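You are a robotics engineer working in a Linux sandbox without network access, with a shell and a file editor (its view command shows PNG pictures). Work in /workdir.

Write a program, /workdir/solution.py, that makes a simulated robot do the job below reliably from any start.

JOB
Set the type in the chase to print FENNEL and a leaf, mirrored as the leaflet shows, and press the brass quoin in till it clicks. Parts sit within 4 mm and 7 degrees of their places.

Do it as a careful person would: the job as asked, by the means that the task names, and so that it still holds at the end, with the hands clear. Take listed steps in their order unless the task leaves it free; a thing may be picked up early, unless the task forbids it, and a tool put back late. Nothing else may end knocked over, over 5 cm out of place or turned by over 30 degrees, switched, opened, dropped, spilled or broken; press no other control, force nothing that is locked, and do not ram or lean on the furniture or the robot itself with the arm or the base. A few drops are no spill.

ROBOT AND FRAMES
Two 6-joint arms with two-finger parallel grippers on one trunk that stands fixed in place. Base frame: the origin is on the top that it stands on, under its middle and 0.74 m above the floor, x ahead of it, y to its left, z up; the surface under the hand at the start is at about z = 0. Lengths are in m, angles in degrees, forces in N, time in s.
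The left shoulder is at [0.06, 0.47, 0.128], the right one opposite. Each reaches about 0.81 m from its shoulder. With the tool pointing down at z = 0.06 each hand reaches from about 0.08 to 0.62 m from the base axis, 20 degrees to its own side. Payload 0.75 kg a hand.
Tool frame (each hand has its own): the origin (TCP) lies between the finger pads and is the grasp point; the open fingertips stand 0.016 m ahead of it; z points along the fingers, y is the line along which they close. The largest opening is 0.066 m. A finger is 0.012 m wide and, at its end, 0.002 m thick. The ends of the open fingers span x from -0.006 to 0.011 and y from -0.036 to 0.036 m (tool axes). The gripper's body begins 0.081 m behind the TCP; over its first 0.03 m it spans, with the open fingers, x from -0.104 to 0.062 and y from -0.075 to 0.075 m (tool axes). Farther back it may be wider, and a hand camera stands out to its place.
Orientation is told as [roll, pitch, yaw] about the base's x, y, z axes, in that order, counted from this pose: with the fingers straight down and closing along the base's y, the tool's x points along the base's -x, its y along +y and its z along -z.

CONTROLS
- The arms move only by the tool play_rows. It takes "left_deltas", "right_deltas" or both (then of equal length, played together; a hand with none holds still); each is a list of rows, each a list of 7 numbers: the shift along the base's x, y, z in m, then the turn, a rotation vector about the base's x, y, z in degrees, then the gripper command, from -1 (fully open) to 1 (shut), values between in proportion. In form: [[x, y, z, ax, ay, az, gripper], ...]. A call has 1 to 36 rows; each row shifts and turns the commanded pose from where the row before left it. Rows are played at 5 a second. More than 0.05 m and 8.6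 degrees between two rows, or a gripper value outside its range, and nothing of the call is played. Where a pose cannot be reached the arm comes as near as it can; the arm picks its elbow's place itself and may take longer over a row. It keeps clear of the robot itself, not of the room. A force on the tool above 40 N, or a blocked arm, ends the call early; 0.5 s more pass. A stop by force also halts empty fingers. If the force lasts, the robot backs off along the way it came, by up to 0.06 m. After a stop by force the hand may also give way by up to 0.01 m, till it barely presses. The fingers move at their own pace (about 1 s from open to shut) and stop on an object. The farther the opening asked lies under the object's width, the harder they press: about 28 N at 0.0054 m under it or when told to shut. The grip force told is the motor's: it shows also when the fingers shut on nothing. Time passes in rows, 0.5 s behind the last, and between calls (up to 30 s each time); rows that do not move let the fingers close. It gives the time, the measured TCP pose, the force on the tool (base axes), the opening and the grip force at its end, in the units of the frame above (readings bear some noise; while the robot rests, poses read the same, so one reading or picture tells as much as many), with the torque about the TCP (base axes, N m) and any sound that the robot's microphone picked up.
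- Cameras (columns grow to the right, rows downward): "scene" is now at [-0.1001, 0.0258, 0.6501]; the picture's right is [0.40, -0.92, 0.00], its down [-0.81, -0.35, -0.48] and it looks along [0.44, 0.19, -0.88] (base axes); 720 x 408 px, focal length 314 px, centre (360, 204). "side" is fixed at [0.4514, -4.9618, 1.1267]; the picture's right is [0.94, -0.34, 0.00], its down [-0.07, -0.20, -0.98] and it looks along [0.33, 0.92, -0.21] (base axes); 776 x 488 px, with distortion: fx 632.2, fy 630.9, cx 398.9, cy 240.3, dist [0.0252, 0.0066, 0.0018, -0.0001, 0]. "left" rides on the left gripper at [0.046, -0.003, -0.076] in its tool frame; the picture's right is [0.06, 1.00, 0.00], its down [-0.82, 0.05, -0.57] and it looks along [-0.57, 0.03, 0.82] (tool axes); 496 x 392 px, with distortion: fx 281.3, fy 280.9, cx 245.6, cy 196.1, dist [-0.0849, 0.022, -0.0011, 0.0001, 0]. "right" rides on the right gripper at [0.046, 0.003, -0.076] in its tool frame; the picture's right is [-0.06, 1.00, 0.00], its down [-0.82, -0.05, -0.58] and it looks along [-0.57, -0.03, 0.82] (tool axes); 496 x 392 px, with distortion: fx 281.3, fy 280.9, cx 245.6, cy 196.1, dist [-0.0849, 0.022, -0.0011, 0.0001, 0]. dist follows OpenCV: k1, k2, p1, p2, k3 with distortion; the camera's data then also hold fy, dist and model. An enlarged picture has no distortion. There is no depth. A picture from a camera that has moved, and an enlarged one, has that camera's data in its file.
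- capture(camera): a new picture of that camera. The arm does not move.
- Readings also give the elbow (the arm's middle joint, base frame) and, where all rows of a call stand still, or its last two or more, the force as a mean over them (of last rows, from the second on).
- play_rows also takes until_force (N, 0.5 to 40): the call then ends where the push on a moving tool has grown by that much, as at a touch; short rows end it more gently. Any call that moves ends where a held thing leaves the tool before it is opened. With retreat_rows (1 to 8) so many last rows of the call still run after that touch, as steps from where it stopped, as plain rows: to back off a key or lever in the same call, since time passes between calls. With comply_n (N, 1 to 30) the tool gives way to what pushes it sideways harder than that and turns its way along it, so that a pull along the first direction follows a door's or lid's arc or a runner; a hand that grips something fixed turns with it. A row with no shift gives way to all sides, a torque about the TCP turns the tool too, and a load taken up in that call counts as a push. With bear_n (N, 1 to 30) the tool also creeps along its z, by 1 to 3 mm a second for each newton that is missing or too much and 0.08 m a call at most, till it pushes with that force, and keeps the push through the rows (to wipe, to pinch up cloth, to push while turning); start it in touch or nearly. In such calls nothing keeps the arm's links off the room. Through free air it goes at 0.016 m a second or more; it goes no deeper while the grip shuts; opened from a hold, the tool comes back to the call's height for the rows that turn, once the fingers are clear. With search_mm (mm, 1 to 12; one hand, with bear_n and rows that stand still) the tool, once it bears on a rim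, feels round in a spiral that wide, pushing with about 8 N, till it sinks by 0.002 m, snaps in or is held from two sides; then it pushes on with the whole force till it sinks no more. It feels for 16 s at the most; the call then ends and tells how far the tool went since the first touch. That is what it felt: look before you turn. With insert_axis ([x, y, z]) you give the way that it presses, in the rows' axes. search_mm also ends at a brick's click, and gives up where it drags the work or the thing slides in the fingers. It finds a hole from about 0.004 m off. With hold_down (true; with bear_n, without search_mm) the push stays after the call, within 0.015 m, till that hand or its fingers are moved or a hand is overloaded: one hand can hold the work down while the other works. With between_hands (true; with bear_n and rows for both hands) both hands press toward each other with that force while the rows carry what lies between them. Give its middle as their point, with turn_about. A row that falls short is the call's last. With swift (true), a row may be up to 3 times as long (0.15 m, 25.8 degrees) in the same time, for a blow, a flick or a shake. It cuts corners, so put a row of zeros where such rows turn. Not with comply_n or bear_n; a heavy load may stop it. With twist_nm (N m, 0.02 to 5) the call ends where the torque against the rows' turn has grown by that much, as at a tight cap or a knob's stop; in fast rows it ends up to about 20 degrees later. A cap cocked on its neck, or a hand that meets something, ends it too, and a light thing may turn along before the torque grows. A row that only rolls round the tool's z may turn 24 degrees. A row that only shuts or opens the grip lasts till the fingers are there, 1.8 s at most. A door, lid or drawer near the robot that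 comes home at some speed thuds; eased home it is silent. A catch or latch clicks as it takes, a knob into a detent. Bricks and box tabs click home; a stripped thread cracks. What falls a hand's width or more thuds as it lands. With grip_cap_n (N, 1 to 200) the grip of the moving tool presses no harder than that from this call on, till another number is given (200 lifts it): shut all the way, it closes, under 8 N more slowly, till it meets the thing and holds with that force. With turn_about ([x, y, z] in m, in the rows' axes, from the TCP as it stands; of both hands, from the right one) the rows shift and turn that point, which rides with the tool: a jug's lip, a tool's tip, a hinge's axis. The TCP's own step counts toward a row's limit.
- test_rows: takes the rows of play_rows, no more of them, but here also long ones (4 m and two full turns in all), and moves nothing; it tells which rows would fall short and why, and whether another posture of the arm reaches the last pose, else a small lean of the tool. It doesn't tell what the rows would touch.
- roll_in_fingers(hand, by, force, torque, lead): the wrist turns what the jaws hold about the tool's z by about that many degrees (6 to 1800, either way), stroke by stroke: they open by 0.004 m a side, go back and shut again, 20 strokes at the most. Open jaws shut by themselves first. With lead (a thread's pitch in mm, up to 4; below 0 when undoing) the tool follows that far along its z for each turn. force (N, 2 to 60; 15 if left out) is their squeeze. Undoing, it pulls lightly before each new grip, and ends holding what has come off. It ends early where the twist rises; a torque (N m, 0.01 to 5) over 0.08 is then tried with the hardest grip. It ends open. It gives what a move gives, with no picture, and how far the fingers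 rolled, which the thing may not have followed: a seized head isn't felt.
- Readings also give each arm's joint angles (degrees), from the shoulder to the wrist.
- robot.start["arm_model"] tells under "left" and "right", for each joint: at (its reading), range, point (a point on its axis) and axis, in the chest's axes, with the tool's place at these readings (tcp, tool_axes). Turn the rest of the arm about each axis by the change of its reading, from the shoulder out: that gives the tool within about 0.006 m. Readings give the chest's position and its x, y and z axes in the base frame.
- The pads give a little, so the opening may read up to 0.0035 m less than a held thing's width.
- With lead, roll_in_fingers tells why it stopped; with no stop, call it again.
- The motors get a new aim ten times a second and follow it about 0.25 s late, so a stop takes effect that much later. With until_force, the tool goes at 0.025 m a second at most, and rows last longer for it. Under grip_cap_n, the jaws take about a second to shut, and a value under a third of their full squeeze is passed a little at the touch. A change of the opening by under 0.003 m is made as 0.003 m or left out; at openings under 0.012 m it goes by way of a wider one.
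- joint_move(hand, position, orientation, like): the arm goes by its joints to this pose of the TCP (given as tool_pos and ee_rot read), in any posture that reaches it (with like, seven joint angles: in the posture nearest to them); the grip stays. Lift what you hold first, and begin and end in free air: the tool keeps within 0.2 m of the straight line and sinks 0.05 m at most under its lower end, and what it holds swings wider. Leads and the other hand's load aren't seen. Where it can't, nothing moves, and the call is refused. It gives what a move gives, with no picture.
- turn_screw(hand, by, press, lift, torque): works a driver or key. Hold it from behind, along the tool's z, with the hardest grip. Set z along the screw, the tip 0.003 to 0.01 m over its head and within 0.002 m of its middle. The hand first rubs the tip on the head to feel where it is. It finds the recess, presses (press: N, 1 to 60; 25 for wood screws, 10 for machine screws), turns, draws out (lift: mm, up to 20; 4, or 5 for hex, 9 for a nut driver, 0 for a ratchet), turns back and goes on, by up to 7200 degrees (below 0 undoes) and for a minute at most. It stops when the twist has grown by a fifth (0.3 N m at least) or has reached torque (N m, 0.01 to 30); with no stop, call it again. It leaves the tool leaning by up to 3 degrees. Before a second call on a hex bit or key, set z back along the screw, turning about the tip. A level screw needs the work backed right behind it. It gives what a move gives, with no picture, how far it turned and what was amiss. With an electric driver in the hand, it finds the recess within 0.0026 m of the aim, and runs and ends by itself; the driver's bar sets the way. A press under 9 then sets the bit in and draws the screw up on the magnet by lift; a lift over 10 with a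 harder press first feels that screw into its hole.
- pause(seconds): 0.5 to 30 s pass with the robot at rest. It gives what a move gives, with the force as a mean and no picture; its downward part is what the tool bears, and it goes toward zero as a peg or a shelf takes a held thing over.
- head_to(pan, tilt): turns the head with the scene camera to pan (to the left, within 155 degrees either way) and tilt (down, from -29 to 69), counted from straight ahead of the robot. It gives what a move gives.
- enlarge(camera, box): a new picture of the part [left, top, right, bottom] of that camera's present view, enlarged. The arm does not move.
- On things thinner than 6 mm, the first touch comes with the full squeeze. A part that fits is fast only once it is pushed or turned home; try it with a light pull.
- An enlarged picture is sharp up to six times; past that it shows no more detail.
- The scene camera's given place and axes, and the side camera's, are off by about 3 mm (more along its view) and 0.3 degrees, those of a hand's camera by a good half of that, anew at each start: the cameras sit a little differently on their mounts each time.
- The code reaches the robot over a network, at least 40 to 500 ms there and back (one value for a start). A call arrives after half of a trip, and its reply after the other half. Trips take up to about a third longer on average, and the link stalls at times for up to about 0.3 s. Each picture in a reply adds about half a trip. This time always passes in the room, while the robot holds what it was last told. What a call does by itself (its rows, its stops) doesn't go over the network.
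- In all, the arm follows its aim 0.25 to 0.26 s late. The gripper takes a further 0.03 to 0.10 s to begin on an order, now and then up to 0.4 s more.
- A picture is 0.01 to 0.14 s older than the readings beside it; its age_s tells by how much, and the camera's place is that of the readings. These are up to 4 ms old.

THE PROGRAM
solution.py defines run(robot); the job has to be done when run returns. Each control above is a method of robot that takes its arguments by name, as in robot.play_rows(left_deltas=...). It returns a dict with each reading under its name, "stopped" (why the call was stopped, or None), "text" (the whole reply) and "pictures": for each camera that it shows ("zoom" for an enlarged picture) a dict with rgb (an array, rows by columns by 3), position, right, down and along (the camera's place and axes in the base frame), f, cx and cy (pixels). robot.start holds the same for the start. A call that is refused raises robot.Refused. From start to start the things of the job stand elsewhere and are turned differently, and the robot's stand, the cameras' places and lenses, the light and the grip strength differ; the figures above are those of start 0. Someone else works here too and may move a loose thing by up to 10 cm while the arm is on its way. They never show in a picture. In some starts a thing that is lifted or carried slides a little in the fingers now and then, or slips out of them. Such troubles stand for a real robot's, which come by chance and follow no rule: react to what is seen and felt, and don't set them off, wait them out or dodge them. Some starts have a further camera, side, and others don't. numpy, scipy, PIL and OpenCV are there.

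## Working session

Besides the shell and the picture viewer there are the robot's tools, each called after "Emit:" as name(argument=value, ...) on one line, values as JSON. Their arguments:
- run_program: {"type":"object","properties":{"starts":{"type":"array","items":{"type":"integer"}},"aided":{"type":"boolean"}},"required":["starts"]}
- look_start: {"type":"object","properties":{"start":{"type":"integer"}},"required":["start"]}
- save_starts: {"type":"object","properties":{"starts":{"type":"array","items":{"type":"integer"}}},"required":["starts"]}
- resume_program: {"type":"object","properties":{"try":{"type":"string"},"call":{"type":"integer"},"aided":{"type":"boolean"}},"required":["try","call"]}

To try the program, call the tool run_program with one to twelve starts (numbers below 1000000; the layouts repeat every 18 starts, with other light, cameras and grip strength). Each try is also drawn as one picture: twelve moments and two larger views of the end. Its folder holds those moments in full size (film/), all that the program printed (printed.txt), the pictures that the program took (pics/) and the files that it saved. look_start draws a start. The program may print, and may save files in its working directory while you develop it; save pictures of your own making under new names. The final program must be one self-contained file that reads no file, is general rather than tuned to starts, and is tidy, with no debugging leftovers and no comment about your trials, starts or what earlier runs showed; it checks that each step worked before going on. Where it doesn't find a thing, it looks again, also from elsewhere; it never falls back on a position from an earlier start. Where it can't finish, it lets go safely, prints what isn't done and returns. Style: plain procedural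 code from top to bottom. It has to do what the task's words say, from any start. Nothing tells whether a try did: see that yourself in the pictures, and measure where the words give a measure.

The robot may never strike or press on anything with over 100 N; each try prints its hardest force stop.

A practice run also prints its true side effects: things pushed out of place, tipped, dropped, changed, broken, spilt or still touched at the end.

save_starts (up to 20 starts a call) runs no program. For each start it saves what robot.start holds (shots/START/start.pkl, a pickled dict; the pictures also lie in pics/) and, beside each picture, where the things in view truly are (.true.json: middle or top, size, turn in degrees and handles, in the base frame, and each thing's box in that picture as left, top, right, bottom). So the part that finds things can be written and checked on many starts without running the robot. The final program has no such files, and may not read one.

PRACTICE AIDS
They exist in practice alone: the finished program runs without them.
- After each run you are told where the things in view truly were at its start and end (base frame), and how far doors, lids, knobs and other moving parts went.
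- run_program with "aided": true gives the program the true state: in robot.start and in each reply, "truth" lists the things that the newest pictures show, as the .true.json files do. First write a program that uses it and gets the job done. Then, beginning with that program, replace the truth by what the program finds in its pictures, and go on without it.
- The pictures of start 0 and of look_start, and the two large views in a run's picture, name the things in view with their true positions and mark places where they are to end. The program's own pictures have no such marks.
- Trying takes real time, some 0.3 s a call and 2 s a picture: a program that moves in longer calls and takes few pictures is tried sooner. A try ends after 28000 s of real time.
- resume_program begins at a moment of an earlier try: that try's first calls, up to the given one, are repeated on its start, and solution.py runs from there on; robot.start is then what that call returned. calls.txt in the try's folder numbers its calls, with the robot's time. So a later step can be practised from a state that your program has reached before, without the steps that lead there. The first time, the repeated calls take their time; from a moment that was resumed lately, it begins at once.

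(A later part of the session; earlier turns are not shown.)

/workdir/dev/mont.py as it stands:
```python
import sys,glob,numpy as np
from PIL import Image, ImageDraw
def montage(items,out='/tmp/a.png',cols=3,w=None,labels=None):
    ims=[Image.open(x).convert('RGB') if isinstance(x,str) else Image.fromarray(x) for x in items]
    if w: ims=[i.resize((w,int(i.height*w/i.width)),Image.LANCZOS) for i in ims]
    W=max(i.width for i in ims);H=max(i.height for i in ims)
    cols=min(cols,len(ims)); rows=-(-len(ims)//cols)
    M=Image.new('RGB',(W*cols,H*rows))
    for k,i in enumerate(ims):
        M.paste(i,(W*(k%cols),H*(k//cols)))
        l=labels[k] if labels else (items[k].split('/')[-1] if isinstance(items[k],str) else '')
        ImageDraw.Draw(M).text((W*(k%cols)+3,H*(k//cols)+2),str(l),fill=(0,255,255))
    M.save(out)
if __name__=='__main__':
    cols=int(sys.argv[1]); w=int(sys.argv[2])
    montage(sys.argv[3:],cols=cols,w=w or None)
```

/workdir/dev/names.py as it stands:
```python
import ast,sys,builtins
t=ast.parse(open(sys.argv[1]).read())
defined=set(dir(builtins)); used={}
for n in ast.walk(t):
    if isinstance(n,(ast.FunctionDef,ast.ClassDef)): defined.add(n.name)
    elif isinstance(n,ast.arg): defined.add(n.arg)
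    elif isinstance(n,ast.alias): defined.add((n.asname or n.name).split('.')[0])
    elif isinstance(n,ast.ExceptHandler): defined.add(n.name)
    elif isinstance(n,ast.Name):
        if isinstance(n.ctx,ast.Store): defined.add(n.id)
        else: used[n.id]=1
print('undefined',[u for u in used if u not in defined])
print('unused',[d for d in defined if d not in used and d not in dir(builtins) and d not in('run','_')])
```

```bash
cd /workdir && cat src/f_handle.py
```

```text
# ---------------------------------------------------------------- picking up and putting down

def grip_pose(turn=(0, 0, 0), lean=0):
    """The hand's pose in the frame of the piece that it takes."""
    return rigid((0, 0, -BITE), turn) @ rigid(turn=(0, lean, 0)) @ rigid(-PAD)


def grips_for(pose):
    """The grips from above with which a piece may be taken. One that has toppled is to be turned up in the hand."""
    leans = (-LEAN - 5, 0) if toppled(pose) else (0, 15, -15, LEAN, -LEAN)
    grips = [grip_pose(turn, lean) for turn in QUARTER_TURNS if not toppled(pose @ rigid(turn=turn)) for lean in leans]
    return [grip for grip in grips if abs(grip[2, 1]) < 0.5]


def hold_of(kind, pose):
    """The note of a piece that has this pose in the hand."""
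    pose = pose if toppled(pose) else look_alike(kind, pose, np.eye(4))
    return dict(kind=kind, pose=pose, span=np.round(np.abs(pose[1, :3])) @ size_of(kind), misses=0)


def bite_of(held):
    """How far the fingertips reach down the sides of the held piece."""
    return held['pose'][2, 3] - PAD[2]


def fit_to_set(held):
    return tilt_of(held['pose']) < 9 and abs(yaw_of(held['pose'])) < 20 and bite_of(held) > 3.5 and held['misses'] < 2


def awkwardness(job, hand, tool, others):
    """Grows with what speaks against a pose: reach, twist, lean, and what is near the fingers and the hand's body."""
    reach = bearing(job, hand, backed(tool, 180))[0]
    tips = carry(tool, PAD + [(0, 26, 0), (0, -26, 0)])
    gaps = np.ravel([off_chase(job, tips) - 6] + [norm(tips[:, :2] - other['pose'][:2, 3], axis=1) - 26 for other in others])
    body = carry(tool, BODY)
    pole = carry(inv(tool), (0, 0, body[:, 2].mean()))[:2]
    from_pole = norm(pole - np.clip(pole, BODY.min(0)[:2], BODY.max(0)[:2]))
    # The leaflet stands beyond the pieces and leans back.
    over_leaflet = (body[:, 0] - 0.5 * body[:, 2]).max() - max(380, tool[0, 3] + 40)
    excess = [reach - 525, 190 - reach, 3 * (abs(twist_of(job, hand, tool)) - 150), 1.5 * (65 - from_pole),
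              3 * over_leaflet, 0.7 * tilt_of(tool), *(4 * (8 - gaps))]
    return np.maximum(excess, 0).sum()


def plan_grip(job, kind):
    """The easiest (piece, hand, grip) that can be reached. One that the left hand can set at once is preferred."""
    options, line = [], [dict(pose=chase_pose(job) @ pose) for _, pose in job['line']]
    for piece in [piece for piece in job['pieces'] if piece['kind'] == kind]:
        others = [other for other in job['pieces'] if other is not piece] + line
        for hand, grip in product(HANDS, grips_for(piece['pose'])):
            tool = piece['pose'] @ grip
            at_once = hand == 'left' and fit_to_set(hold_of(kind, inv(grip)))
            cost = awkwardness(job, hand, tool, others) - 45 * at_once - 50 * piece['score'] + 3 * max(0, tilt_of(grip) - 55)
            for old_hand, old_tool in job['tried']:
                change = step_between(old_tool, tool)
                if old_hand == hand and norm(change[:3]) < 25 and abs(change[5]) < 45:
                    cost += 80 if norm(change[3:5]) < 8 else 40
            options.append((cost, piece, hand, grip))
    for _, piece, hand, grip in sorted(options, key=lambda option: option[0])[:30]:
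        if can_reach(job, hand, backed(piece['pose'] @ grip, HOVER), backed(piece['pose'] @ grip, -2)):
            return piece, hand, grip
    job['pieces'] = [piece for piece in job['pieces'] if piece['kind'] != kind]
    raise Trouble(f'the {kind} is out of reach')


def confirm(job, hand, piece, span):
    """Looks whether a piece still lies as noted. Returns its new note."""
    forget(job, piece['pose'], 1)
    seen = inspect(job, hand, spot_of(piece['pose']), span, toppled(piece['pose']))
    if seen and seen['kind'] == piece['kind']:
        seen['pose'] = look_alike(piece['kind'], seen['pose'], piece['pose'])
        if np.abs(step_between(piece['pose'], seen['pose'])).max() < span:
            return seen
    raise Trouble(f'the {piece["kind"]} does not lie where it did')


def look_in_hand(job, hand, also=()):
    """Finds how the held piece sits in the fingers. Returns the view, which takes in the points of also, too."""
    held, tool = job[hand]['held'], hand_pose(job, hand)
    view = photo(job, hand, np.vstack([corners_of(tool @ held['pose'], (22, 22, 10), (0, 0, -8)), *also]))
    fits = [(0.5, held['pose'])]
    # It may have slid down and swung about the line between the fingertips.
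    for swing in (0, 12, -12, 24, -24, 36, -36):
        guess = rigid(PAD - (0, 0, 3 if swing else 0), (0, swing, 0)) @ rigid(-PAD) @ held['pose']
        found = match_piece(view, held['kind'], tool @ guess, 8, (3, 2, 4, 2, 6, 2), tool)
        pose = inv(tool) @ found['pose']
        fits.append((found['score'] - 0.05 * abs(pose[1, 3]) - 0.002 * abs(swing), pose))
        if fits[-1][0] > 0.78:
            break
    held['pose'] = best_of(fits)
    return hide(view, tool @ held['pose'], *body_of(held['kind']))


def pick(job, kind):
    piece, hand, grip = plan_grip(job, kind)
    span = hold_of(kind, inv(grip))['span']
    job['tried'].append((hand, piece['pose'] @ grip))
    job['lost'] = piece['pose']
    if piece['pose'][0, 3] > LANE[1] + 60:
        # Out there it could be a picture on the leaflet, which a look from elsewhere shows.
        job[hand]['opening'] = OPEN
        travel(job, hand, in_lane(job, hand, rigid((LANE[1], piece['pose'][1, 3], 200))))
        piece = confirm(job, hand, piece, 20)
    job[hand]['opening'] = span + 14
    travel(job, hand, backed(piece['pose'] @ grip, HOVER))
    for span_seen, height in ((24, 20), (10, 0)):
        piece = confirm(job, hand, piece, span_seen)
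        settle(job, hand, backed(piece['pose'] @ grip, height), 2.5 if height else 1.8)
    forget(job, piece['pose'], 1)
    job['handled'] = True
    set_fingers(job, hand, 0)
    if abs(read_opening(job, hand) + 1 - span) > 3:
        set_fingers(job, hand, span + 14)
        raise Trouble(f'the fingers did not close on the {kind}')
    job[hand]['held'] = hold_of(kind, inv(hand_pose(job, hand)) @ piece['pose'])
    if hand == 'left' and fit_to_set(job[hand]['held']):
        job['tried'].pop()
    move(job, hand, backed(hand_pose(job, hand), HOVER))
    look_in_hand(job, hand)


def let_go(job, hand):
    """Takes the load off, opens the fingers and draws them back."""
    move(job, hand, hand_pose(job, hand))
    held, job[hand]['held'] = job[hand]['held'], None
    job['lost'] = hand_pose(job, hand)
    set_fingers(job, hand, held['span'] + 12)
    move(job, hand, backed(hand_pose(job, hand), HOVER))


def landing(held):
    """The hand's pose, in the frame of a place on the table, when the held piece touches down there.

    The piece is upright, or as nearly so as the hand can lean; let go, it falls the rest of the way.
    """
    swing = np.degrees(np.arctan2(held['pose'][0, 2], held['pose'][2, 2]))
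    pose = about_middle(held['pose'][1, :3] * (swing - np.clip(swing, -LEAN, LEAN)))
    sunk = corners_of(pose, *body_of(held['kind']))[:, 2].min() + HEIGHT
    return rigid((0, 0, -sunk)) @ pose @ inv(held['pose'])


def free_place(job, hand):
    """A place where the held piece can be put down, and from which the left hand can set it."""
    grip, here = landing(job[hand]['held']), hand_pose(job, hand)[:2, 3]
    options = []
    for point in product(range(100, 340, 15), range(-130, 400, 15), [HEIGHT]):
        room = min([off_chase(job, point) + 15] + [norm(piece['pose'][:2, 3] - point[:2]) for piece in job['pieces']])
        if room > 45 and max(bearing(job, side, rigid(point))[0] for side in ('left', hand)) < 590:
            tried = sum(norm(tool[:2, 3] - point[:2]) < 35 for _, tool in job['tried'])
            for place in (rigid(point, (0, 0, yaw)) for yaw in (-135, -90, -45, 0, 45, 180)):
                cost = sum(awkwardness(job, side, place @ way, job['pieces']) for side, way in (('left', grip_pose()), (hand, grip)))
                options.append((cost + 80 * tried + max(0, 75 - room) + 0.05 * norm(here - point[:2]), place))
    for _, place in sorted(options, key=lambda option: option[0])[:40]:
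        if can_reach(job, hand, backed(place @ grip, HOVER), backed(place @ grip, -4)):
            return place
    raise Trouble('there is no free place in reach')


def put_down(job, hand):
    place, held = free_place(job, hand), job[hand]['held']
    travel(job, hand, backed(place @ landing(held), HOVER))
    look_in_hand(job, hand)
    settle(job, hand, backed(place, 14) @ landing(held), 3)
    move(job, hand, backed(place, -3) @ landing(held), pace=4, pressing=True)
    pose = hand_pose(job, hand) @ held['pose']
    let_go(job, hand)
    seen = inspect(job, hand, spot_of(pose), 15, toppled(held['pose']))
    if not seen:
        raise Trouble('the piece that was put down is not seen')
    if toppled(seen['pose']):
        # If the face that was turned up is blank, the next one round is taken for the top.
        onward = place @ about_middle((0, np.copysign(120, -held['pose'][2, 0]), 0))
        seen['pose'] = look_alike(seen['kind'], seen['pose'], pose if toppled(pose) else onward)
```

```bash
cd /workdir && cat src/g_set.py src/h_run.py; cat dev/mk.sh dev/full.py dev/top.py dev/hook.py dev/log.sh
```

```text
# ---------------------------------------------------------------- setting the line

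def over_slot(x, y, z, roll=0):
    """A piece's pose in the chase's frame: its far lower edge is z over the rim, and it is rolled about that edge."""
    return rigid((x, y + DEPTH / 2, z), (-roll, 0, 0)) @ rigid((0, -DEPTH / 2, HEIGHT))


def holding_at(job, chase, pose):
    return chase @ pose @ inv(job['left']['held']['pose'])


def push(job, chase, *poses):
    """Leads the held piece through poses that lie a little beyond the walls. Returns where it has got to."""
    move(job, 'left', *[holding_at(job, chase, pose) for pose in poses], pace=3, pressing=True)
    return inv(chase) @ hand_pose(job, 'left') @ job['left']['held']['pose']


def sight_chase(job, view, span):
    """The chase's pose as the hand sees it from close by, sought within span of how it was seen last."""
    found = match_chase(hide_line(job, view), chase_pose(job) @ job['sighted'], span, 1.5, (span / 3, 3, 2, 0.7, 0.7, 1))
    if found['score'] > 0.5:
        job['sighted'] = inv(chase_pose(job)) @ found['pose']
    return chase_pose(job) @ job['sighted']


def near_slot(job, x):
    return corners_of(chase_pose(job), (1, CHASE[1] + 4, 0), (x - 25, 0, 0))


def come_over(job, x):
    """Brings the held piece, rolled, to just over the slot at x. Returns the chase's pose."""
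    chase = chase_pose(job) @ job['sighted']
    above = holding_at(job, chase, over_slot(x, -5, 32, ROLL))
    if norm(step_between(hand_pose(job, 'left'), above)) > 50:
        travel(job, 'left', above)
    settle(job, 'left', holding_at(job, chase, over_slot(x, -5, 24, ROLL)), 5)
    # The held piece hides most of the lettering, so that only the slot's ends tell where along it the hand is.
    chase = sight_chase(job, look_in_hand(job, 'left', near_slot(job, x)), 2.5 if job['line'] else 8)
    if not fit_to_set(job['left']['held']):
        raise Trouble('the piece has shifted in the fingers')
    for height in (18, 4):
        settle(job, 'left', holding_at(job, chase, over_slot(x, -5, height, ROLL)), 2)
    return chase


def lowest(job):
    """How far the held piece can go under the rim until it meets the slot's floor or the fingertips meet the rim."""
    return max(SEAT, bite_of(job['left']['held']) + 0.5) - HEIGHT


def lift_out(job, why):
    job['left']['held']['misses'] += 1
    move(job, 'left', backed(hand_pose(job, 'left'), 30), pace=8)
    raise Trouble(why)


def tight_place(index):
    """Where along the slot a piece stands when the line is pushed up to the right end."""
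    return SLOT[0] - sum(WIDTH[kind] for kind in LINE[:index]) - WIDTH[LINE[index]] / 2


def add_to_line(job, kind, pose):
    job['line'].append((kind, pose))
    job.update(tried=[], handled=False)


def set_type(job, kind):
    """Dips one edge of the block into the slot, finds the far wall, stands the block up and slides it to the line."""
    home = tight_place(len(job['line']))
    end = job['line'][-1][1][0, 3] - WIDTH[job['line'][-1][0]] / 2 if job['line'] else SLOT[0]
    x = max(end - WIDTH[kind] / 2 - 8, (end + PIN + 2) / 2)
    chase = come_over(job, x)
    low = lowest(job)
    pose = push(job, chase, over_slot(x, -4, -4.5, ROLL), over_slot(x, 5, -5, ROLL), over_slot(x, 5, -7), over_slot(x, 3, low - 3))
    if pose[2, 3] > low + HEIGHT + 4:
        lift_out(job, f'the {kind} did not drop into the slot')
    for beyond in (4, 7):
        if push(job, chase, over_slot(home + beyond, 0, low - 0.5))[0, 3] > home - 1:
            break
    let_go(job, 'left')
    add_to_line(job, kind, check_seat(job, kind, home)[0])


def set_quoin(job):
    """Lets the quoin down along the line's end, draws it back onto its pin and presses it home."""
    chase = come_over(job, PIN - 3)
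    low, job['heard'] = lowest(job), ''
    pose = push(job, chase, over_slot(PIN + 6, -5, 3, ROLL), over_slot(PIN + 5, -4, -4, ROLL), over_slot(PIN + 4, 5, -5, ROLL),
                over_slot(PIN + 3, 4, -7), over_slot(PIN - 5, 1, low + 0.5), over_slot(PIN - 2, 0, low - 3))
    if pose[2, 3] > low + HEIGHT + 3.5:
        lift_out(job, 'the quoin did not go onto its pin')
    let_go(job, 'left')
    pose, chase = check_seat(job, 'quoin', PIN)
    for force in (15, 22, 30, 30):
        if not clicked(job):
            press(job, chase @ rigid((PIN, 0, SEAT + 1)), force)
            pose, chase = check_seat(job, 'quoin', PIN)
    if not clicked(job):
        job['pieces'].append(dict(kind='quoin', pose=chase @ pose, score=1))
        raise Trouble('the quoin did not click')
    add_to_line(job, 'quoin', pose)


def clicked(job):
    """Whether the quoin was heard to click, and not to pop off since."""
    return max(job['heard'].rfind('snap'), job['heard'].rfind('click')) > job['heard'].rfind('pop')


def press(job, top, force):
    """Presses down on a point with the tips of the shut fingers, and takes the hand back."""
    touch = top @ rigid(-PAD)
    set_fingers(job, 'left', 0)
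    settle(job, 'left', backed(touch, 8), 1.5)
    move(job, 'left', backed(touch, -2), pace=3, pressing=True)
    play(job, 'left', [STILL] * 15, bear_n=force)
    job['left']['lag'] = np.zeros(6)
    move(job, 'left', backed(touch, 20), pace=3)
    job['left']['opening'] = OPEN
    move(job, 'left', backed(touch, HOVER - BITE))


def check_seat(job, kind, x):
    """Looks whether the piece that was let go sits in the slot at x. Returns its pose in the chase, and the chase's."""
    seat = rigid((x, 0, SEAT))
    for attempt, shift in enumerate(((0, 0, 0), (-30, 0, 30), (-10, -25, 50))):
        expected = chase_pose(job) @ job['sighted'] @ seat
        if attempt:
            job['left']['opening'] = OPEN
            move(job, 'left', expected @ rigid(shift) @ backed(grip_pose(), HOVER))
        view = photo(job, 'left', np.vstack([corners_of(expected, (25, 25, 8)), near_slot(job, x)]))
        found = match_piece(view, kind, expected, 8, (4, 4, 4, 3, 3, 3))
        chase = sight_chase(job, hide(view, found['pose'], *body_of(kind)), 8)
        pose = inv(chase) @ found['pose']
        if found['score'] > 0.45 and np.all(np.abs(step_between(seat, pose)) < (6, 3, 5, 6, 6, 5)):
            return pose, chase
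    if found['score'] > 0.6:
        job['pieces'].append(found)
    raise Trouble(f'the {kind} does not sit in the slot')


# ---------------------------------------------------------------- the job

def take_step(job):
    """Does what brings the line's next piece nearer to its place."""
    kind, held = next_kind(job), job['left']['held']
    if not job['surveyed']:
        survey(job)
    elif job['right']['held']:
        put_down(job, 'right')
    elif held and not fit_to_set(held):
        put_down(job, 'left')
    elif held and kind == 'quoin':
        set_quoin(job)
    elif held:
        set_type(job, kind)
    elif kind in missing(job):
        look_again(job, kind)
    else:
        pick(job, kind)


def set_next(job):
    """Works on the line's next piece until it is set or has to be given up. Returns whether it is set."""
    count = len(job['line'])
    for _ in range(PATIENCE):
        try:
            take_step(job)
        except (Trouble, job['robot'].Refused) as trouble:
            print(f'Trouble: {trouble}.')
        if len(job['line']) > count or job['vain_searches'] > 1:
            break
    return len(job['line']) > count


def leave(job):
    """Puts down what is still held and takes both hands out of the way."""
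    for action, hand in product((put_down, park), HANDS):
        try:
            if action is park or job[hand]['held']:
                action(job, hand)
        except (Trouble, job['robot'].Refused) as trouble:
            print(f'While leaving: {trouble}.')


def run(robot):
    job = start_job(robot)
    for _ in LINE:
        if not set_next(job):
            break
    leave(job)
    undone = LINE[len(job['line']):]
    print('Not set: ' + ', '.join(undone) + '.' if undone else 'The line is set and the quoin has clicked.')
#!/bin/sh
cd /workdir; cat src/[a-y]_*.py dev/hook.py "$1" > solution.py; python3 -m py_compile solution.py
_run = run
def main(robot):
    try: _run(robot)
    finally: print(('.' * 150 + '\n') * 14, end='')
run = _wrap(main)
# practice only: lays each piece on another face before the program's own steps take over
_grips_for = grips_for
_done = set()
def _knock(job, rng, parity):
    global grips_for
    kind = next_kind(job)
    grips_for = lambda pose: [g for t in QUARTER_TURNS if not toppled(pose @ rigid(turn=t)) for g in [grip_pose(t, -40)]
                              if abs(g[2, 1]) < 0.5 and (tilt_of(g) > 100 if toppled(pose) else round(abs(g[0, 1])) == parity)]
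    try: pick(job, kind)
    finally: grips_for = _grips_for
    hand = 'left' if job['left']['held'] else 'right'; held = job[hand]['held']
    swing = np.degrees(np.arctan2(held['pose'][0, 2], held['pose'][2, 2]))
    pose = about_middle(held['pose'][1, :3] * (swing + 30))
    grip = rigid((0, 0, -corners_of(pose, *body_of(kind))[:, 2].min() - HEIGHT + 8)) @ pose @ inv(held['pose'])
    here = spot_of(job['lost'])
    opts = sorted([(max(40, awkwardness(job, hand, p @ grip, job['pieces'])) + rng.random(), k, p) for k, p in enumerate(rigid((*here[:2], HEIGHT), (0, 0, y)) for y in range(7, 360, 25))])
    for _, _, p in opts:
        if can_reach(job, hand, backed(p @ grip, HOVER), p @ grip): break
    else: raise Trouble('dev: no knock')
    travel(job, hand, backed(p @ grip, HOVER)); settle(job, hand, p @ grip, 3); let_go(job, hand); job['tried'].clear()
    print('KNOCKED', kind, vec(p @ pose).round(), 'top', (p @ pose)[:3, 2].round(1))
_set_next = set_next
def set_next(job):
    if not job['surveyed']: survey(job)
    i = len(job['line']); rng = np.random.default_rng(int(abs(job['belief'][12]) * 1e4) + i)
    if i in _WHICH:
        try:
            if next_kind(job) in missing(job): look_again(job, next_kind(job))
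            _knock(job, rng, int(rng.integers(2)))
            if rng.random() < 0.3:
                look_again(job, next_kind(job)); _knock(job, rng, 0)
        except Trouble as t: print('dev trouble', t)
    return _set_next(job)
_WHICH = (0, 4, 7)
_run = run
def main(robot):
    try: _run(robot)
    finally: print(('.' * 150 + '\n') * 14, end='')
run = _wrap(main)


# ================= development hooks
import pickle as _pickle, time as _time, traceback as _tb
np.set_printoptions(precision=2, suppress=True, linewidth=200)
_LOG = []
_VIEWS = []
class _Rec:
    def __init__(s, r): s._r = r; s.start = r.start; s.Refused = r.Refused; s.truth = {}; s.n = 0
    def __getattr__(s, name):
        def call(**k):
            out = getattr(s._r, name)(**k); s.n += 1
            _LOG.append(dict(call=name, n=s.n, args=k, out={a: b for a, b in out.items() if a != 'pictures'}))
            if out.get('pictures'): s.pic = list(out['pictures'].values())[0]
            if 'truth' in out: s.last_truth = out['truth']
            if name == 'play_rows' and (out['stopped'] or out.get('heard')): print('   !!', s.n, out['stopped'], out.get('heard'))
            return out
        return call
_photo = photo
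def photo(job, hand, around=None):
    v = _photo(job, hand, around); r = job['robot']
    v['id'] = len(_VIEWS)
    _VIEWS.append(dict(pic=r.pic, camera=v['camera'], tool=v['tool'], opening=v['opening'], hand=hand, n=r.n, fits=[], belief=job['belief'].copy(),
                       read={a: b for a, b in job['reading'].items() if a not in ('pictures', 'arm_model', 'text')}))
    return v
_fit = fit
def fit(view, pose, model_for, *a, **k):
    f = _fit(view, pose, model_for, *a, **k)
    if 'id' in view: _VIEWS[view['id']]['fits'].append(dict(f, model=model_for(eye_in(view, f['pose'])), clear=np.packbits(view['clear'])))
    return f
def _wrap(main):
    def run(robot):
        t0 = _time.time(); rec = _Rec(robot)
        try: main(rec)
        except Exception: print(_tb.format_exc())
        print('calls', rec.n, 'views', len(_VIEWS), 'cpu %.0f' % _time.process_time(), 'clock', [l['out']['clock'] for l in _LOG if 'clock' in l['out']][-1:])
        _pickle.dump(dict(log=_LOG, views=_VIEWS, truth=robot.start.get('truth'), model=robot.start.get('arm_model')), open('data.pkl', 'wb'))
    return run
def _truth(robot, name):
    return [rigid((t['centre'][0] * 1000, t['centre'][1] * 1000, 20), (0, 0, t['yaw'])) for t in robot.start['truth'] if name in t['name']]
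def vec(P): return np.r_[P[:3,3],turn_of(P)]
_identify = identify
def identify(view, spot, span, *a):
    f = _identify(view, spot, span, *a)
    if 'id' in view: _VIEWS[view['id']]['ident'] = dict(f, spot=spot, span=span); _VIEWS[view['id']]['fits'] = [dict(f, model=piece_model(f['kind'], eye_in(view, f['pose']), toppled(f['pose'])), clear=np.packbits(view['clear']))]
    print('   v%d ident %s %.2f %.2f' % (view['id'], f['kind'], f['score'], f['share']), spot_of(f['pose']).round(1), 'yaw %.0f' % yaw_of(f['pose']) if not toppled(f['pose']) else 'top %s long %s' % (f['pose'][:3, 2].round(1), f['pose'][:3, 1].round(1)), 'off %.0f' % norm(spot[:2] - f['pose'][:2, 3]))
    return f

def _trace(name, show=lambda out: ''):
    f = globals()[name]
    def g(job, *a, **k):
        try: out = f(job, *a, **k)
        except Trouble as t: print('  [%d] %s' % (job['robot'].n, name), [x for x in a if isinstance(x, str)], 'TROUBLE', t); raise
        try: print('  [%d] %s' % (job['robot'].n, name), *[x for x in a if isinstance(x, str)], show(job, a, out))
        except Exception as e: print('  trace failed', name, repr(e))
        return out
    globals()[name] = g
_trace('plan_grip', lambda job, a, o: '%s grip yaw %.0f tilt %.0f, hand yaw %.0f tilt %.0f at %s' % (o[1], yaw_of(o[2]), tilt_of(o[2]), yaw_of(o[0]['pose'] @ o[2]), tilt_of(o[0]['pose'] @ o[2]), (spot_of(o[0]['pose']).round(), o[0]['pose'][:3, 2].round(1))))
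_trace('push', lambda job, a, o: '%s F %s' % (vec(o).round(1), job['reading']['left_wrist_force']))
_trace('look_in_hand', lambda job, a, o: 'v%d %.2f %s' % (o['id'], max(f['score'] for f in _VIEWS[o['id']]['fits']), vec(job[a[0]]['held']['pose']).round(1)))
_trace('sight_chase', lambda job, a, o: '%.2f %s' % (_VIEWS[a[0]['id']]['fits'][-1]['score'], step_between(chase_pose(job), o).round(1)))
_trace('check_seat', lambda job, a, o: 'v%d %.2f %s want %.1f' % (len(_VIEWS) - 1, _VIEWS[-1]['fits'][1]['score'], vec(o[0]).round(1), a[1]))
_trace('press', lambda job, a, o: '%s %s' % (a[1], [(vec(inv(a[0]) @ read_pose(dict(reading=l['out']), 'left')).round(1), l['out']['left_wrist_force']) for l in _LOG[-4:-2]]))
_trace('put_down', lambda job, a, o: vec(job['pieces'][-1]['pose']).round())
_trace('survey', lambda job, a, o: '%s missing %s' % (job['belief'].round(1), missing(job)))
_trace('look_again', lambda job, a, o: '')
_trace('pick', lambda job, a, o: '')
#!/bin/sh
# short log of a run: troubles, stops, presses
for d in /workdir/runs/$1_start*; do echo "== $(basename $d)"; grep 'Trouble\|!!\|press\|Traceback\|Error\|survey\|look_again\|put_down\|^calls\|Not set\|is set\|While' $d/printed.txt | cut -c1-${2:-190} | head -${3:-30}; done
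```

```bash
cd /workdir && sh dev/mk.sh dev/top.py && python3 dev/names.py solution.py; wc -l solution.py
```

```text
undefined []
unused ['_truth', '_done', '__init__', None, '__getattr__', 't0']
1348 solution.py
```

Emit:
run_program(starts=[3,7,12])

```text
start 3: the program ran to its end; ended at 873 s after 489 calls; force stops 0; side effects: none; picture: runs/023_start3/film.png
truly, at the start (base frame, m): leaf ornament block middle [0.117, 0.076, 0.012], turned -58.0 degrees; letter l block middle [0.148, -0.029, 0.012], turned 27.0 degrees; letter e block middle [0.197, -0.207, 0.012], turned -68.0 degrees; letter n block middle [0.104, 0.151, 0.012], turned -83.0 degrees; letter n block middle [0.336, 0.341, 0.012], turned 2.0 degrees; letter e block middle [0.1, 0.018, 0.012], turned -179.0 degrees; letter f block middle [0.282, 0.276, 0.012], turned -101.0 degrees; brass quoin middle [0.283, -0.125, 0.01], turned -51.0 degrees; letter h block middle [0.37, 0.03, 0.012], turned -90.0 degrees; type chase middle [0.275, 0.1, 0.011], turned -90.0 degrees; letter t block middle [0.37, 0.17, 0.012], turned -90.0 degrees; leaflet middle [0.595, 0.181, 0.133], turned -103.0 degrees
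truly, at the end (base frame, m): leaf ornament block middle [0.276, 0.157, 0.023], turned -90.0 degrees; letter l block middle [0.275, 0.131, 0.023], turned -90.0 degrees; letter e block middle [0.276, 0.033, 0.023], turned -90.0 degrees; letter n block middle [0.275, 0.086, 0.023], turned -90.0 degrees; letter n block middle [0.275, 0.058, 0.023], turned 90.0 degrees; letter e block middle [0.275, 0.111, 0.023], turned -90.0 degrees; letter f block middle [0.275, 0.012, 0.023], turned -90.0 degrees; brass quoin middle [0.275, 0.186, 0.021], turned -91.0 degrees; letter t block middle [0.37, 0.17, 0.012], turned -90.0 degrees; yard calathea middle [0.673, -0.505, 0.095], turned -111.0 degrees; type chase middle [0.275, 0.1, 0.011], turned -90.0 degrees; leaflet middle [0.595, 0.181, 0.133], turned -103.0 degrees
 None snap
  [487] press 15 [(array([ 4.4,  4.2, 17.1,  2.8,  1.4, -3.4]), [1.7, -1.9, 14.5]), (array([ 4.5,  4. , 16.5,  2.9,  1.2, -3.4]), [-0.4, 1.9, 15.9])]
  [488] sight_chase 0.68 [-0.8  0.5 -0.4 -0.1 -0.2 -0.1]
  [488] check_seat quoin v137 0.82 [-86.9   0.1  12.4   0.5  -3.5  -0.8] want -86.5
The line is set and the quoin has clicked.
......................................................................................................................................................
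......................................................................................................................................................
......................................................................................................................................................
......................................................................................................................................................
......................................................................................................................................................
......................................................................................................................................................
......................................................................................................................................................
......................................................................................................................................................
......................................................................................................................................................
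......................................................................................................................................................
......................................................................................................................................................
......................................................................................................................................................
......................................................................................................................................................
......................................................................................................................................................
calls 489 views 138 cpu 97 clock [873.0]

start 7: the program ran to its end; ended at 992 s after 534 calls; force stops 0; side effects: none; picture: runs/023_start7/film.png
truly, at the start (base frame, m): leaf ornament block middle [0.121, 0.153, 0.012], turned -9.0 degrees; letter l block middle [0.323, -0.01, 0.012], turned 95.0 degrees; letter e block middle [0.251, -0.21, 0.012], turned 28.0 degrees; letter n block middle [0.272, 0.374, 0.012], turned -12.0 degrees; letter n block middle [0.437, 0.494, 0.012], turned 90.0 degrees; letter e block middle [0.382, 0.0, 0.012], turned 75.0 degrees; letter f block middle [0.093, 0.207, 0.012], turned -138.0 degrees; brass quoin middle [0.152, 0.092, 0.01], turned 100.0 degrees; yard calathea middle [0.673, -0.455, 0.095], turned -111.0 degrees; letter t block middle [0.37, 0.22, 0.012], turned -90.0 degrees; type chase middle [0.275, 0.15, 0.011], turned -90.0 degrees; leaflet middle [0.572, 0.181, 0.133], turned -74.0 degrees
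truly, at the end (base frame, m): leaf ornament block middle [0.275, 0.207, 0.023], turned -90.0 degrees; letter l block middle [0.275, 0.181, 0.023], turned -90.0 degrees; letter e block middle [0.275, 0.083, 0.023], turned -90.0 degrees; letter n block middle [0.275, 0.108, 0.023], turned -90.0 degrees; letter n block middle [0.275, 0.136, 0.023], turned 90.0 degrees; letter e block middle [0.275, 0.161, 0.023], turned -90.0 degrees; letter f block middle [0.275, 0.062, 0.023], turned -90.0 degrees; brass quoin middle [0.275, 0.237, 0.021], turned 90.0 degrees; letter t block middle [0.37, 0.22, 0.012], turned -90.0 degrees; type chase middle [0.275, 0.15, 0.011], turned -90.0 degrees; leaflet middle [0.572, 0.181, 0.133], turned -74.0 degrees; yard calathea middle [0.673, -0.455, 0.095], turned -111.0 degrees; letter h block middle [0.37, 0.08, 0.012], turned -90.0 degrees
 None snap
  [532] press 15 [(array([ 3.5, -0.7, 17.5, -0. ,  1. ,  1.5]), [1.4, 1.5, 16.7]), (array([ 3.3, -1.2, 16.5,  0.1,  1. ,  1.6]), [-0.9, 3.8, 18.1])]
  [533] sight_chase 0.85 [ 0.3 -1.3  0.  -0.2  0.6 -0. ]
  [533] check_seat quoin v156 0.76 [-87.5  -0.3  13.3   0.8   3.   -0.1] want -86.5
The line is set and the quoin has clicked.
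......................................................................................................................................................
......................................................................................................................................................
......................................................................................................................................................
......................................................................................................................................................
......................................................................................................................................................
......................................................................................................................................................
......................................................................................................................................................
......................................................................................................................................................
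......................................................................................................................................................
......................................................................................................................................................
......................................................................................................................................................
......................................................................................................................................................
......................................................................................................................................................
......................................................................................................................................................
calls 534 views 157 cpu 115 clock [991.6]

start 12: the program ran to its end; ended at 1519 s after 819 calls; force stops 0; side effects: none; picture: runs/023_start12/film.png
truly, at the start (base frame, m): leaf ornament block middle [0.156, 0.023, 0.012], turned -79.0 degrees; letter l block middle [0.431, 0.02, 0.012], turned 137.0 degrees; letter e block middle [0.182, 0.273, 0.012], turned -43.0 degrees; letter n block middle [0.292, 0.419, 0.012], turned 104.0 degrees; letter n block middle [0.452, 0.352, 0.012], turned 134.0 degrees; letter e block middle [0.332, -0.079, 0.012], turned 87.0 degrees; letter f block middle [0.193, 0.203, 0.012], turned 69.0 degrees; brass quoin middle [0.446, -0.037, 0.01], turned 76.0 degrees; letter t block middle [0.37, 0.22, 0.012], turned -90.0 degrees; yard calathea middle [0.673, -0.455, 0.095], turned -111.0 degrees; type chase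 middle [0.275, 0.15, 0.011], turned -90.0 degrees; letter h block middle [0.37, 0.08, 0.012], turned -90.0 degrees; leaflet middle [0.644, 0.16, 0.133], turned -88.0 degrees
truly, at the end (base frame, m): leaf ornament block middle [0.275, 0.207, 0.023], turned -90.0 degrees; letter l block middle [0.275, 0.182, 0.023], turned -90.0 degrees; letter n block middle [0.276, 0.109, 0.023], turned 90.0 degrees; letter n block middle [0.275, 0.136, 0.023], turned -90.0 degrees; letter e block middle [0.275, 0.161, 0.023], turned -90.0 degrees; letter f block middle [0.276, 0.062, 0.023], turned -90.0 degrees; brass quoin middle [0.253, 0.093, 0.039], turned -135.0 degrees; letter t block middle [0.37, 0.22, 0.012], turned -90.0 degrees; type chase middle [0.275, 0.15, 0.011], turned -90.0 degrees; yard calathea middle [0.673, -0.455, 0.095], turned -111.0 degrees; letter h block middle [0.37, 0.08, 0.012], turned -90.0 degrees
 45.1 -347.3   20.5] yaw 0 off 15
   v366 ident L -0.24 0.59 [  90.  -375.6   20.5] yaw -90 off 34
   v368 ident L -0.04 1.00 [ 315.4 -519.5   20.5] yaw -180 off 10
   v369 ident leaf 0.02 1.00 [ 164.8 -558.    19.2] yaw 156 off 24
  [818] look_again ['quoin'] TROUBLE the quoin was not found
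Trouble: the quoin was not found.
Not set: quoin.
......................................................................................................................................................
......................................................................................................................................................
......................................................................................................................................................
......................................................................................................................................................
......................................................................................................................................................
......................................................................................................................................................
......................................................................................................................................................
......................................................................................................................................................
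......................................................................................................................................................
......................................................................................................................................................
......................................................................................................................................................
......................................................................................................................................................
......................................................................................................................................................
......................................................................................................................................................
calls 819 views 370 cpu 264 clock [1518.9]
```

```bash
cd /workdir && grep -n 'quoin' runs/023_start12/printed.txt | grep -v 'ident quoin -\|ident quoin 0\.[0-3]' | cut -c1-220 | head -60
```

```text
5:   v12 ident quoin 0.80 0.81 [446.4 -34.7  21.3] yaw 76 off 19
189:  [405] plan_grip quoin right grip yaw 0 tilt 40, hand yaw 76 tilt 40 at (array([445., -35.,  21.]), array([0., 0., 1.]))
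190:   v119 ident quoin 0.79 1.00 [450.8 -34.2  17.1] yaw 76 off 5
191:   v120 ident quoin 0.76 1.00 [450.3 -34.5  18.8] yaw 76 off 1
192:   v121 ident quoin 0.85 1.00 [450.9 -34.8  19.7] yaw 76 off 1
194:  [418] pick quoin 
195:KNOCKED quoin [ 436.  -35.   13.  103.    1. -146.] top [-0.9 -0.   0.3]
198:   v125 ident quoin 0.93 0.63 [443.  -31.6  16.9] top [-1.   0.2 -0. ] long [-0.2 -1.  -0. ] off 16
204:   v131 ident quoin 0.88 1.00 [442.3 -30.6  16.3] top [-1.   0.2 -0. ] long [-0.2 -1.   0. ] off 14
207:  [442] look_again quoin 
208:  [443] plan_grip ['quoin'] TROUBLE the quoin is out of reach
209:  [443] pick ['quoin'] TROUBLE the quoin is out of reach
210:dev trouble the quoin is out of reach
213:   v136 ident quoin 0.95 0.75 [443.8 -31.4  17.1] top [-1.   0.2 -0. ] long [-0.2 -1.  -0. ] off 14
218:   v141 ident quoin 0.87 1.00 [443.  -29.8  16.1] top [-1.   0.2 -0. ] long [-0.2 -1.   0. ] off 15
221:  [456] look_again quoin 
222:  [457] plan_grip quoin right grip yaw -180 tilt 55, hand yaw -10 tilt 36 at (array([443., -30.,  16.]), array([-1. ,  0.2, -0. ]))
224:   v144 ident quoin 0.85 1.00 [444.3 -30.1  16.9] top [-1.   0.2 -0. ] long [-0.2 -1.  -0. ] off 9
226:   v145 ident quoin 0.92 1.00 [443.6 -33.5  18.7] top [-1.   0.2 -0. ] long [-0.2 -1.   0. ] off 11
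228:   v146 ident quoin 0.84 1.00 [443.4 -33.6  18.7] top [-1.   0.2 -0. ] long [-0.2 -1.   0. ] off 10
230:  [471] pick quoin 
232:   v149 ident quoin 0.87 1.00 [240.7 -27.6  16.1] yaw -0 off 6
234:  [482] plan_grip quoin left grip yaw 180 tilt 0, hand yaw 179 tilt 0 at (array([240., -28.,  17.]), array([0., 0., 1.]))
235:   v150 ident quoin 0.78 1.00 [241.7 -28.1  17.7] yaw -1 off 2
236:   v151 ident quoin 0.84 1.00 [240.8 -28.2  18.2] yaw -0 off 1
238:  [493] pick quoin 
240:Trouble: the quoin slipped out of the left hand.
258:   v176 ident quoin 0.51 0.96 [249.1  91.8  37.5] yaw 32 off 28
293:   v218 ident quoin 0.57 0.75 [294.4  31.4  38.1] top [-0.  1.  0.] long [-1. -0.  0.] off 26
297:   v224 ident quoin 0.42 0.41 [306.  264.4  38. ] yaw -0 off 24
314:  [654] look_again ['quoin'] TROUBLE the quoin was not found
315:Trouble: the quoin was not found.
334:   v284 ident quoin 0.52 0.94 [250.7  92.2  38.2] yaw 33 off 28
338:   v289 ident quoin 0.41 0.41 [285.4 213.   39.2] yaw 1 off 27
365:   v320 ident quoin 0.49 1.00 [251.5 270.2  38.2] top [-0.   1.  -0.1] long [-1. -0. -0.] off 13
369:   v325 ident quoin 0.65 0.69 [295.   32.9  37.1] top [-0.  1.  0.] long [-1. -0.  0.] off 25
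374:   v332 ident quoin 0.45 0.40 [306.5 265.5  38.2] yaw -0 off 24
393:  [818] look_again ['quoin'] TROUBLE the quoin was not found
394:Trouble: the quoin was not found.
395:Not set: quoin.
```

View /workdir/runs/023_start12/film.png

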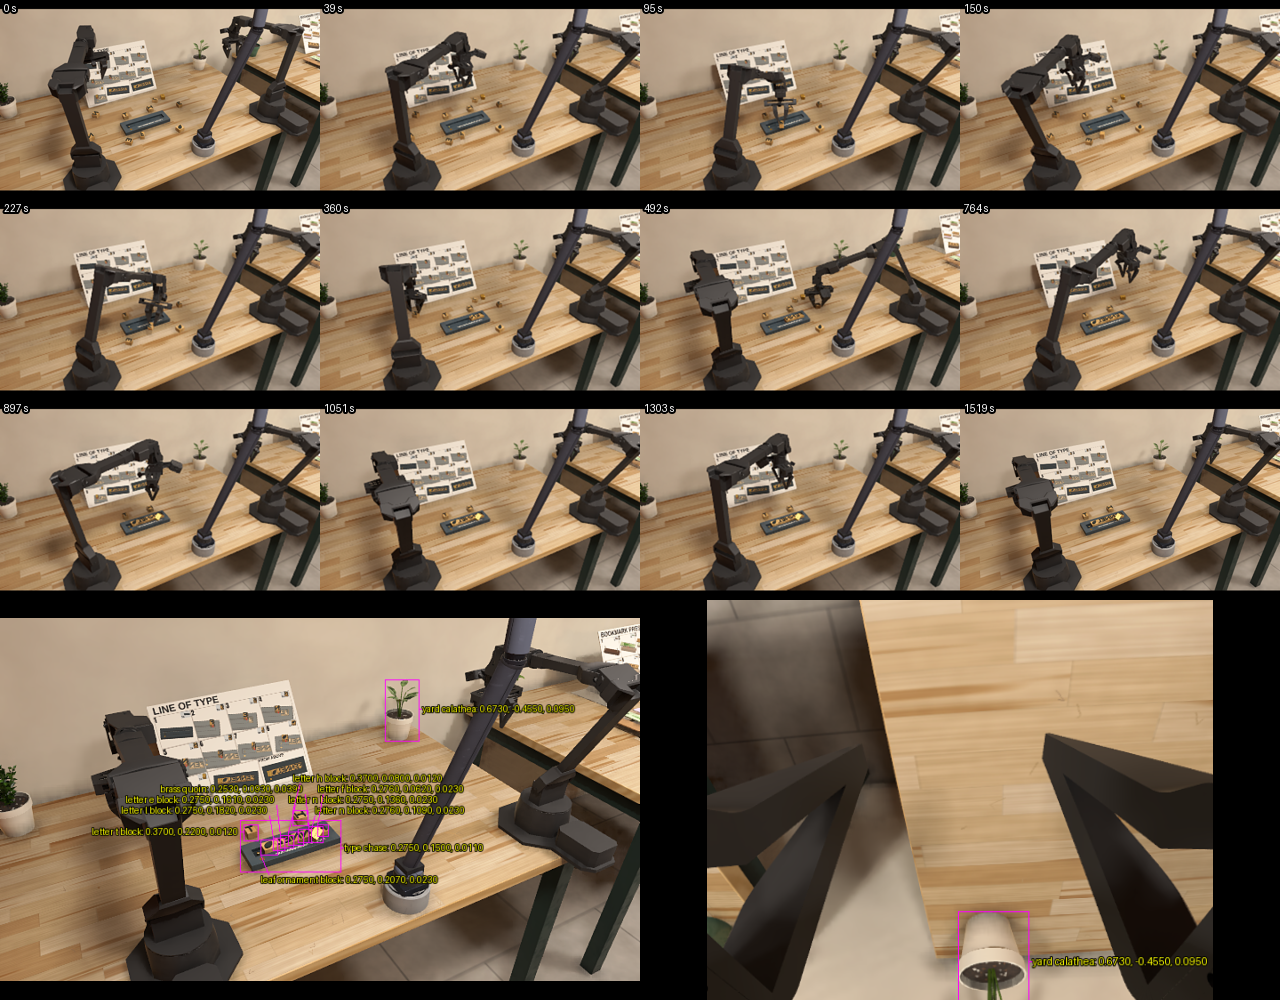

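```bash
cd /workdir && grep -H -B2 'slipped\|shifted' runs/0{1[3-9],2*}_start*/printed.txt | cut -c1-200 | head -120; sed -n 230,262p runs/023_start12/printed.txt | cut -c1-200
```

```text
runs/018_start23/printed.txt-   v82 ident quoin 0.83 1.00 [ 322.8 -128.6   18.1   -0.7   -0.4  111.9] off 0
runs/018_start23/printed.txt-   !! 301 stopped in row 4 (right hand): the held thing left the tool; the commanded pose is now the measured one None
runs/018_start23/printed.txt:  [301] pick ['quoin'] TROUBLE the quoin slipped out of the right hand
runs/018_start23/printed.txt:Trouble: the quoin slipped out of the right hand.
--
runs/018_start30/printed.txt-   v85 ident quoin 0.83 1.00 [447.9 -32.6  19.3   0.1   0.1  75.7] off 1
runs/018_start30/printed.txt-   !! 289 stopped in row 4 (right hand): the held thing left the tool; the commanded pose is now the measured one None
runs/018_start30/printed.txt:  [289] pick ['quoin'] TROUBLE the quoin slipped out of the right hand
runs/018_start30/printed.txt:Trouble: the quoin slipped out of the right hand.
--
runs/020_start101/printed.txt-   v93 ident quoin 0.83 1.00 [156.1  52.2  20.9  -0.6  -0.4  75.9] off 1
runs/020_start101/printed.txt-   !! 353 stopped in row 4 (left hand): the held thing left the tool; the commanded pose is now the measured one None
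runs/020_start101/printed.txt:  [353] pick ['quoin'] TROUBLE the quoin slipped out of the left hand
runs/020_start101/printed.txt:Trouble: the quoin slipped out of the left hand.
--
runs/020_start103/printed.txt-   v84 ident quoin 0.88 1.00 [ 156.4 -279.7   18.6   -1.6   -0.6  162.9] off 0
runs/020_start103/printed.txt-   !! 267 stopped in row 4 (right hand): the held thing left the tool; the commanded pose is now the measured one None
runs/020_start103/printed.txt:  [267] pick ['quoin'] TROUBLE the quoin slipped out of the right hand
runs/020_start103/printed.txt:Trouble: the quoin slipped out of the right hand.
--
runs/020_start112/printed.txt-  [323] look_in_hand left v104 0.87 [-3.4  0.4 -5.7 -0.   9.9  0. ]
runs/020_start112/printed.txt-  [323] sight_chase 0.57 [-1.1 -2.5  1.9 -1.1 -0.1  0.3]
runs/020_start112/printed.txt:Trouble: the piece has shifted in the fingers.
--
runs/023_start12/printed.txt-  [493] pick quoin 
runs/023_start12/printed.txt-   !! 494 stopped in row 12 (left hand): the held thing left the tool; the commanded pose is now the measured one None
runs/023_start12/printed.txt:Trouble: the quoin slipped out of the left hand.
  [471] pick quoin 
  [474] look_in_hand right v148 0.96 [-11.5   0.2  -8.9 -82.7   0.6 159.5]
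   v149 ident quoin 0.87 1.00 [240.7 -27.6  16.1] yaw -0 off 6
  [480] put_down right [240. -28.  17.   0.   0.  -1.]
  [482] plan_grip quoin left grip yaw 180 tilt 0, hand yaw 179 tilt 0 at (array([240., -28.,  17.]), array([0., 0., 1.]))
   v150 ident quoin 0.78 1.00 [241.7 -28.1  17.7] yaw -1 off 2
   v151 ident quoin 0.84 1.00 [240.8 -28.2  18.2] yaw -0 off 1
  [493] look_in_hand left v152 0.88 [-4.6  0.3 -4.4 -0.4  0.6  0.1]
  [493] pick quoin 
   !! 494 stopped in row 12 (left hand): the held thing left the tool; the commanded pose is now the measured one None
Trouble: the quoin slipped out of the left hand.
   v154 ident T 0.44 0.17 [273.  176.8  38. ] yaw 179 off 21
   v155 ident F 0.00 0.82 [253.8  95.1  38.8] yaw -153 off 23
   v156 ident T 0.60 0.19 [271.9 150.6  37.8] yaw 0 off 28
   v158 ident leaf 0.53 0.37 [274.9 211.1  39. ] yaw -90 off 26
   v159 ident T 0.55 0.28 [272.2 180.1  38. ] yaw -1 off 25
   v160 ident T 0.62 0.28 [271.6 148.1  37.7] yaw -1 off 23
   v161 ident leaf -0.02 1.00 [305.4 256.1  40.1] yaw -90 off 15
   v163 ident N 0.40 0.30 [271.7 171.   37.6] yaw -1 off 2
   v164 ident leaf 0.28 0.42 [273.8 211.1  39.7] yaw 90 off 16
   v165 ident leaf 0.09 1.00 [245.3 256.   39.4] yaw -90 off 19
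   v167 ident quoin 0.34 0.87 [251.3  95.   38.8] yaw 41 off 24
   v168 ident leaf 0.03 0.43 [278.9  67.5  40.1] yaw -3 off 12
   v169 ident leaf 0.01 0.93 [299.9  41.9  37.6] yaw 0 off 19
   v170 ident leaf -0.07 0.93 [252.4  41.8  38.5] yaw -90 off 18
   v172 ident E 0.15 0.24 [276.3  65.8  38.1] yaw -90 off 13
   v173 ident leaf -0.00 0.98 [247.   43.   38.7] yaw -90 off 23
   v174 ident leaf -0.05 0.89 [293.4  42.1  39.6] yaw -180 off 17
   v176 ident quoin 0.51 0.96 [249.1  91.8  37.5] yaw 32 off 28
   v177 ident leaf 0.08 0.54 [262.8  99.3  38. ] yaw 123 off 26
   v178 ident L -0.07 0.81 [295.   52.1  38.1] yaw -90 off 12
   v179 ident L 0.04 1.00 [40.5 69.7 19.9] yaw -180 off 21
   v180 ident L 0.00 1.00 [39.7  2.4 21.1] yaw -165 off 32
```

```bash
cd /workdir && cat dev/show.py dev/ld.py; python3 dev/show.py 023_start12 152,176,284,218,325,224 3 480
```

```text
exec(open('/workdir/dev/ld.py').read())
def show(d,gain=None):
    v=getview(d); im=v['rgb'].copy()
    if gain is None: gain=max(1,110/im.mean())
    im=np.clip(im*float(gain),0,255).astype(np.uint8); fs=d['fits']
    fs=[f for i,f in enumerate(fs) if i==len(fs)-1 or norm(fs[i+1]['pose'][:3,3]-f['pose'][:3,3])>5 or abs(len(f['model'])-len(fs[i+1]['model']))>25]
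    for i,f in enumerate(fs[-6:]):
        w=dict(v,clear=np.unpackbits(f['clear'])[:v['clear'].size].reshape(v['clear'].shape))
        draw(w,f['pose'],lambda e:f['model'],im); cv2.putText(im,'%.2f'%f['score'],(440,15+15*i),0,.45,(255,255,0))
    return im
if __name__=='__main__':
    D=load(sys.argv[1]); idx=[]
    for a in sys.argv[2].split(','):
        idx+=list(range(len(D['views'])))[slice(*[int(x) if x else None for x in a.split(':')])] if ':' in a else [int(a)]
    montage([show(D['views'][i]) for i in idx],cols=int(sys.argv[3]) if len(sys.argv)>3 else 4,labels=[f"{i} n{D['views'][i]['n']}" for i in idx],w=int(sys.argv[4]) if len(sys.argv)>4 else None)
import pickle,sys,glob,time,json; sys.path.insert(0,'/workdir/dev')
from mont import montage
for f in sorted(glob.glob('/workdir/src/[a-y]_*.py')): exec(compile(open(f).read(),f,'exec'))
np.set_printoptions(precision=2,suppress=True,linewidth=200)
def rawview(pic,r,h,dt=(0,0,0)):
    E=np.eye(4);E[:3,:3]=Rotation.from_euler('xyz',r[h+'_ee_rot'],degrees=True).as_matrix();E[:3,3]=np.array(r[h+'_tool_pos'])*1000
    T=np.eye(4); T[:3,:3]=Rotation.from_matrix(np.array([pic['right'],pic['down'],pic['along']]).T).as_matrix(); T[:3,3]=np.array(pic['position'])*1000+E[:3,:3]@dt
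    v=make_view(pic,T,E,r[h+'_opening']*1000); v['rgb']=und(pic); return v
def und(p):
    if 'dist' not in p: return p['rgb']
    return cv2.undistort(p['rgb'],np.array([[p['f'],0,p['cx']],[0,p['fy'],p['cy']],[0,0,1]]),np.array(p['dist'],float))
def draw(v,pose,model,im=None,gain=1):
    if im is None:
        im=np.clip(v['rgb']*float(gain),0,255).astype(np.uint8); im[v['clear']==0,2]=90
    m=model(eye_in(v,pose)); q,n,t,vis=find_edges(v,pose,m,max(1.5,.4*pixels_per_mm(v,pose))); u=project(v,pose,m[:,:3])
    for a,b,w,s in zip(u,q,t,vis):
        if s: cv2.circle(im,tuple(np.round(a*4).astype(int).tolist()),4,(0,255,0) if w>.5 and norm(a-b)<1.2 else (255,0,0),-1,shift=2)
    return im
def rectify(v,pose,x0,x1,y0,y1,res,z=0,img=None):
    X,Y=np.meshgrid(np.arange(x0,x1,res),np.arange(y1,y0,-res)); u=project(v,pose,np.dstack([X,Y,X*0+z]))
    return sample(v['rgb'] if img is None else img,u)
def tpose(t,z): return rigid((t['centre'][0]*1000,t['centre'][1]*1000,z),(0,0,t['yaw']))
class _R: pass
def devjob(s=0):
    r=_R(); r.start=pickle.load(open(f'/workdir/shots/{s%18}/start.pkl','rb')); return start_job(r)
def load(run): return pickle.load(open((glob.glob(f'/workdir/runs/{run}/data.pkl') or glob.glob(f'/workdir/runs/{run}*/data.pkl'))[0],'rb'))
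def getview(d):
    v=make_view(d['pic'],d['camera'],d['tool'],d['opening']); v['rgb']=und(d['pic']); return v
```

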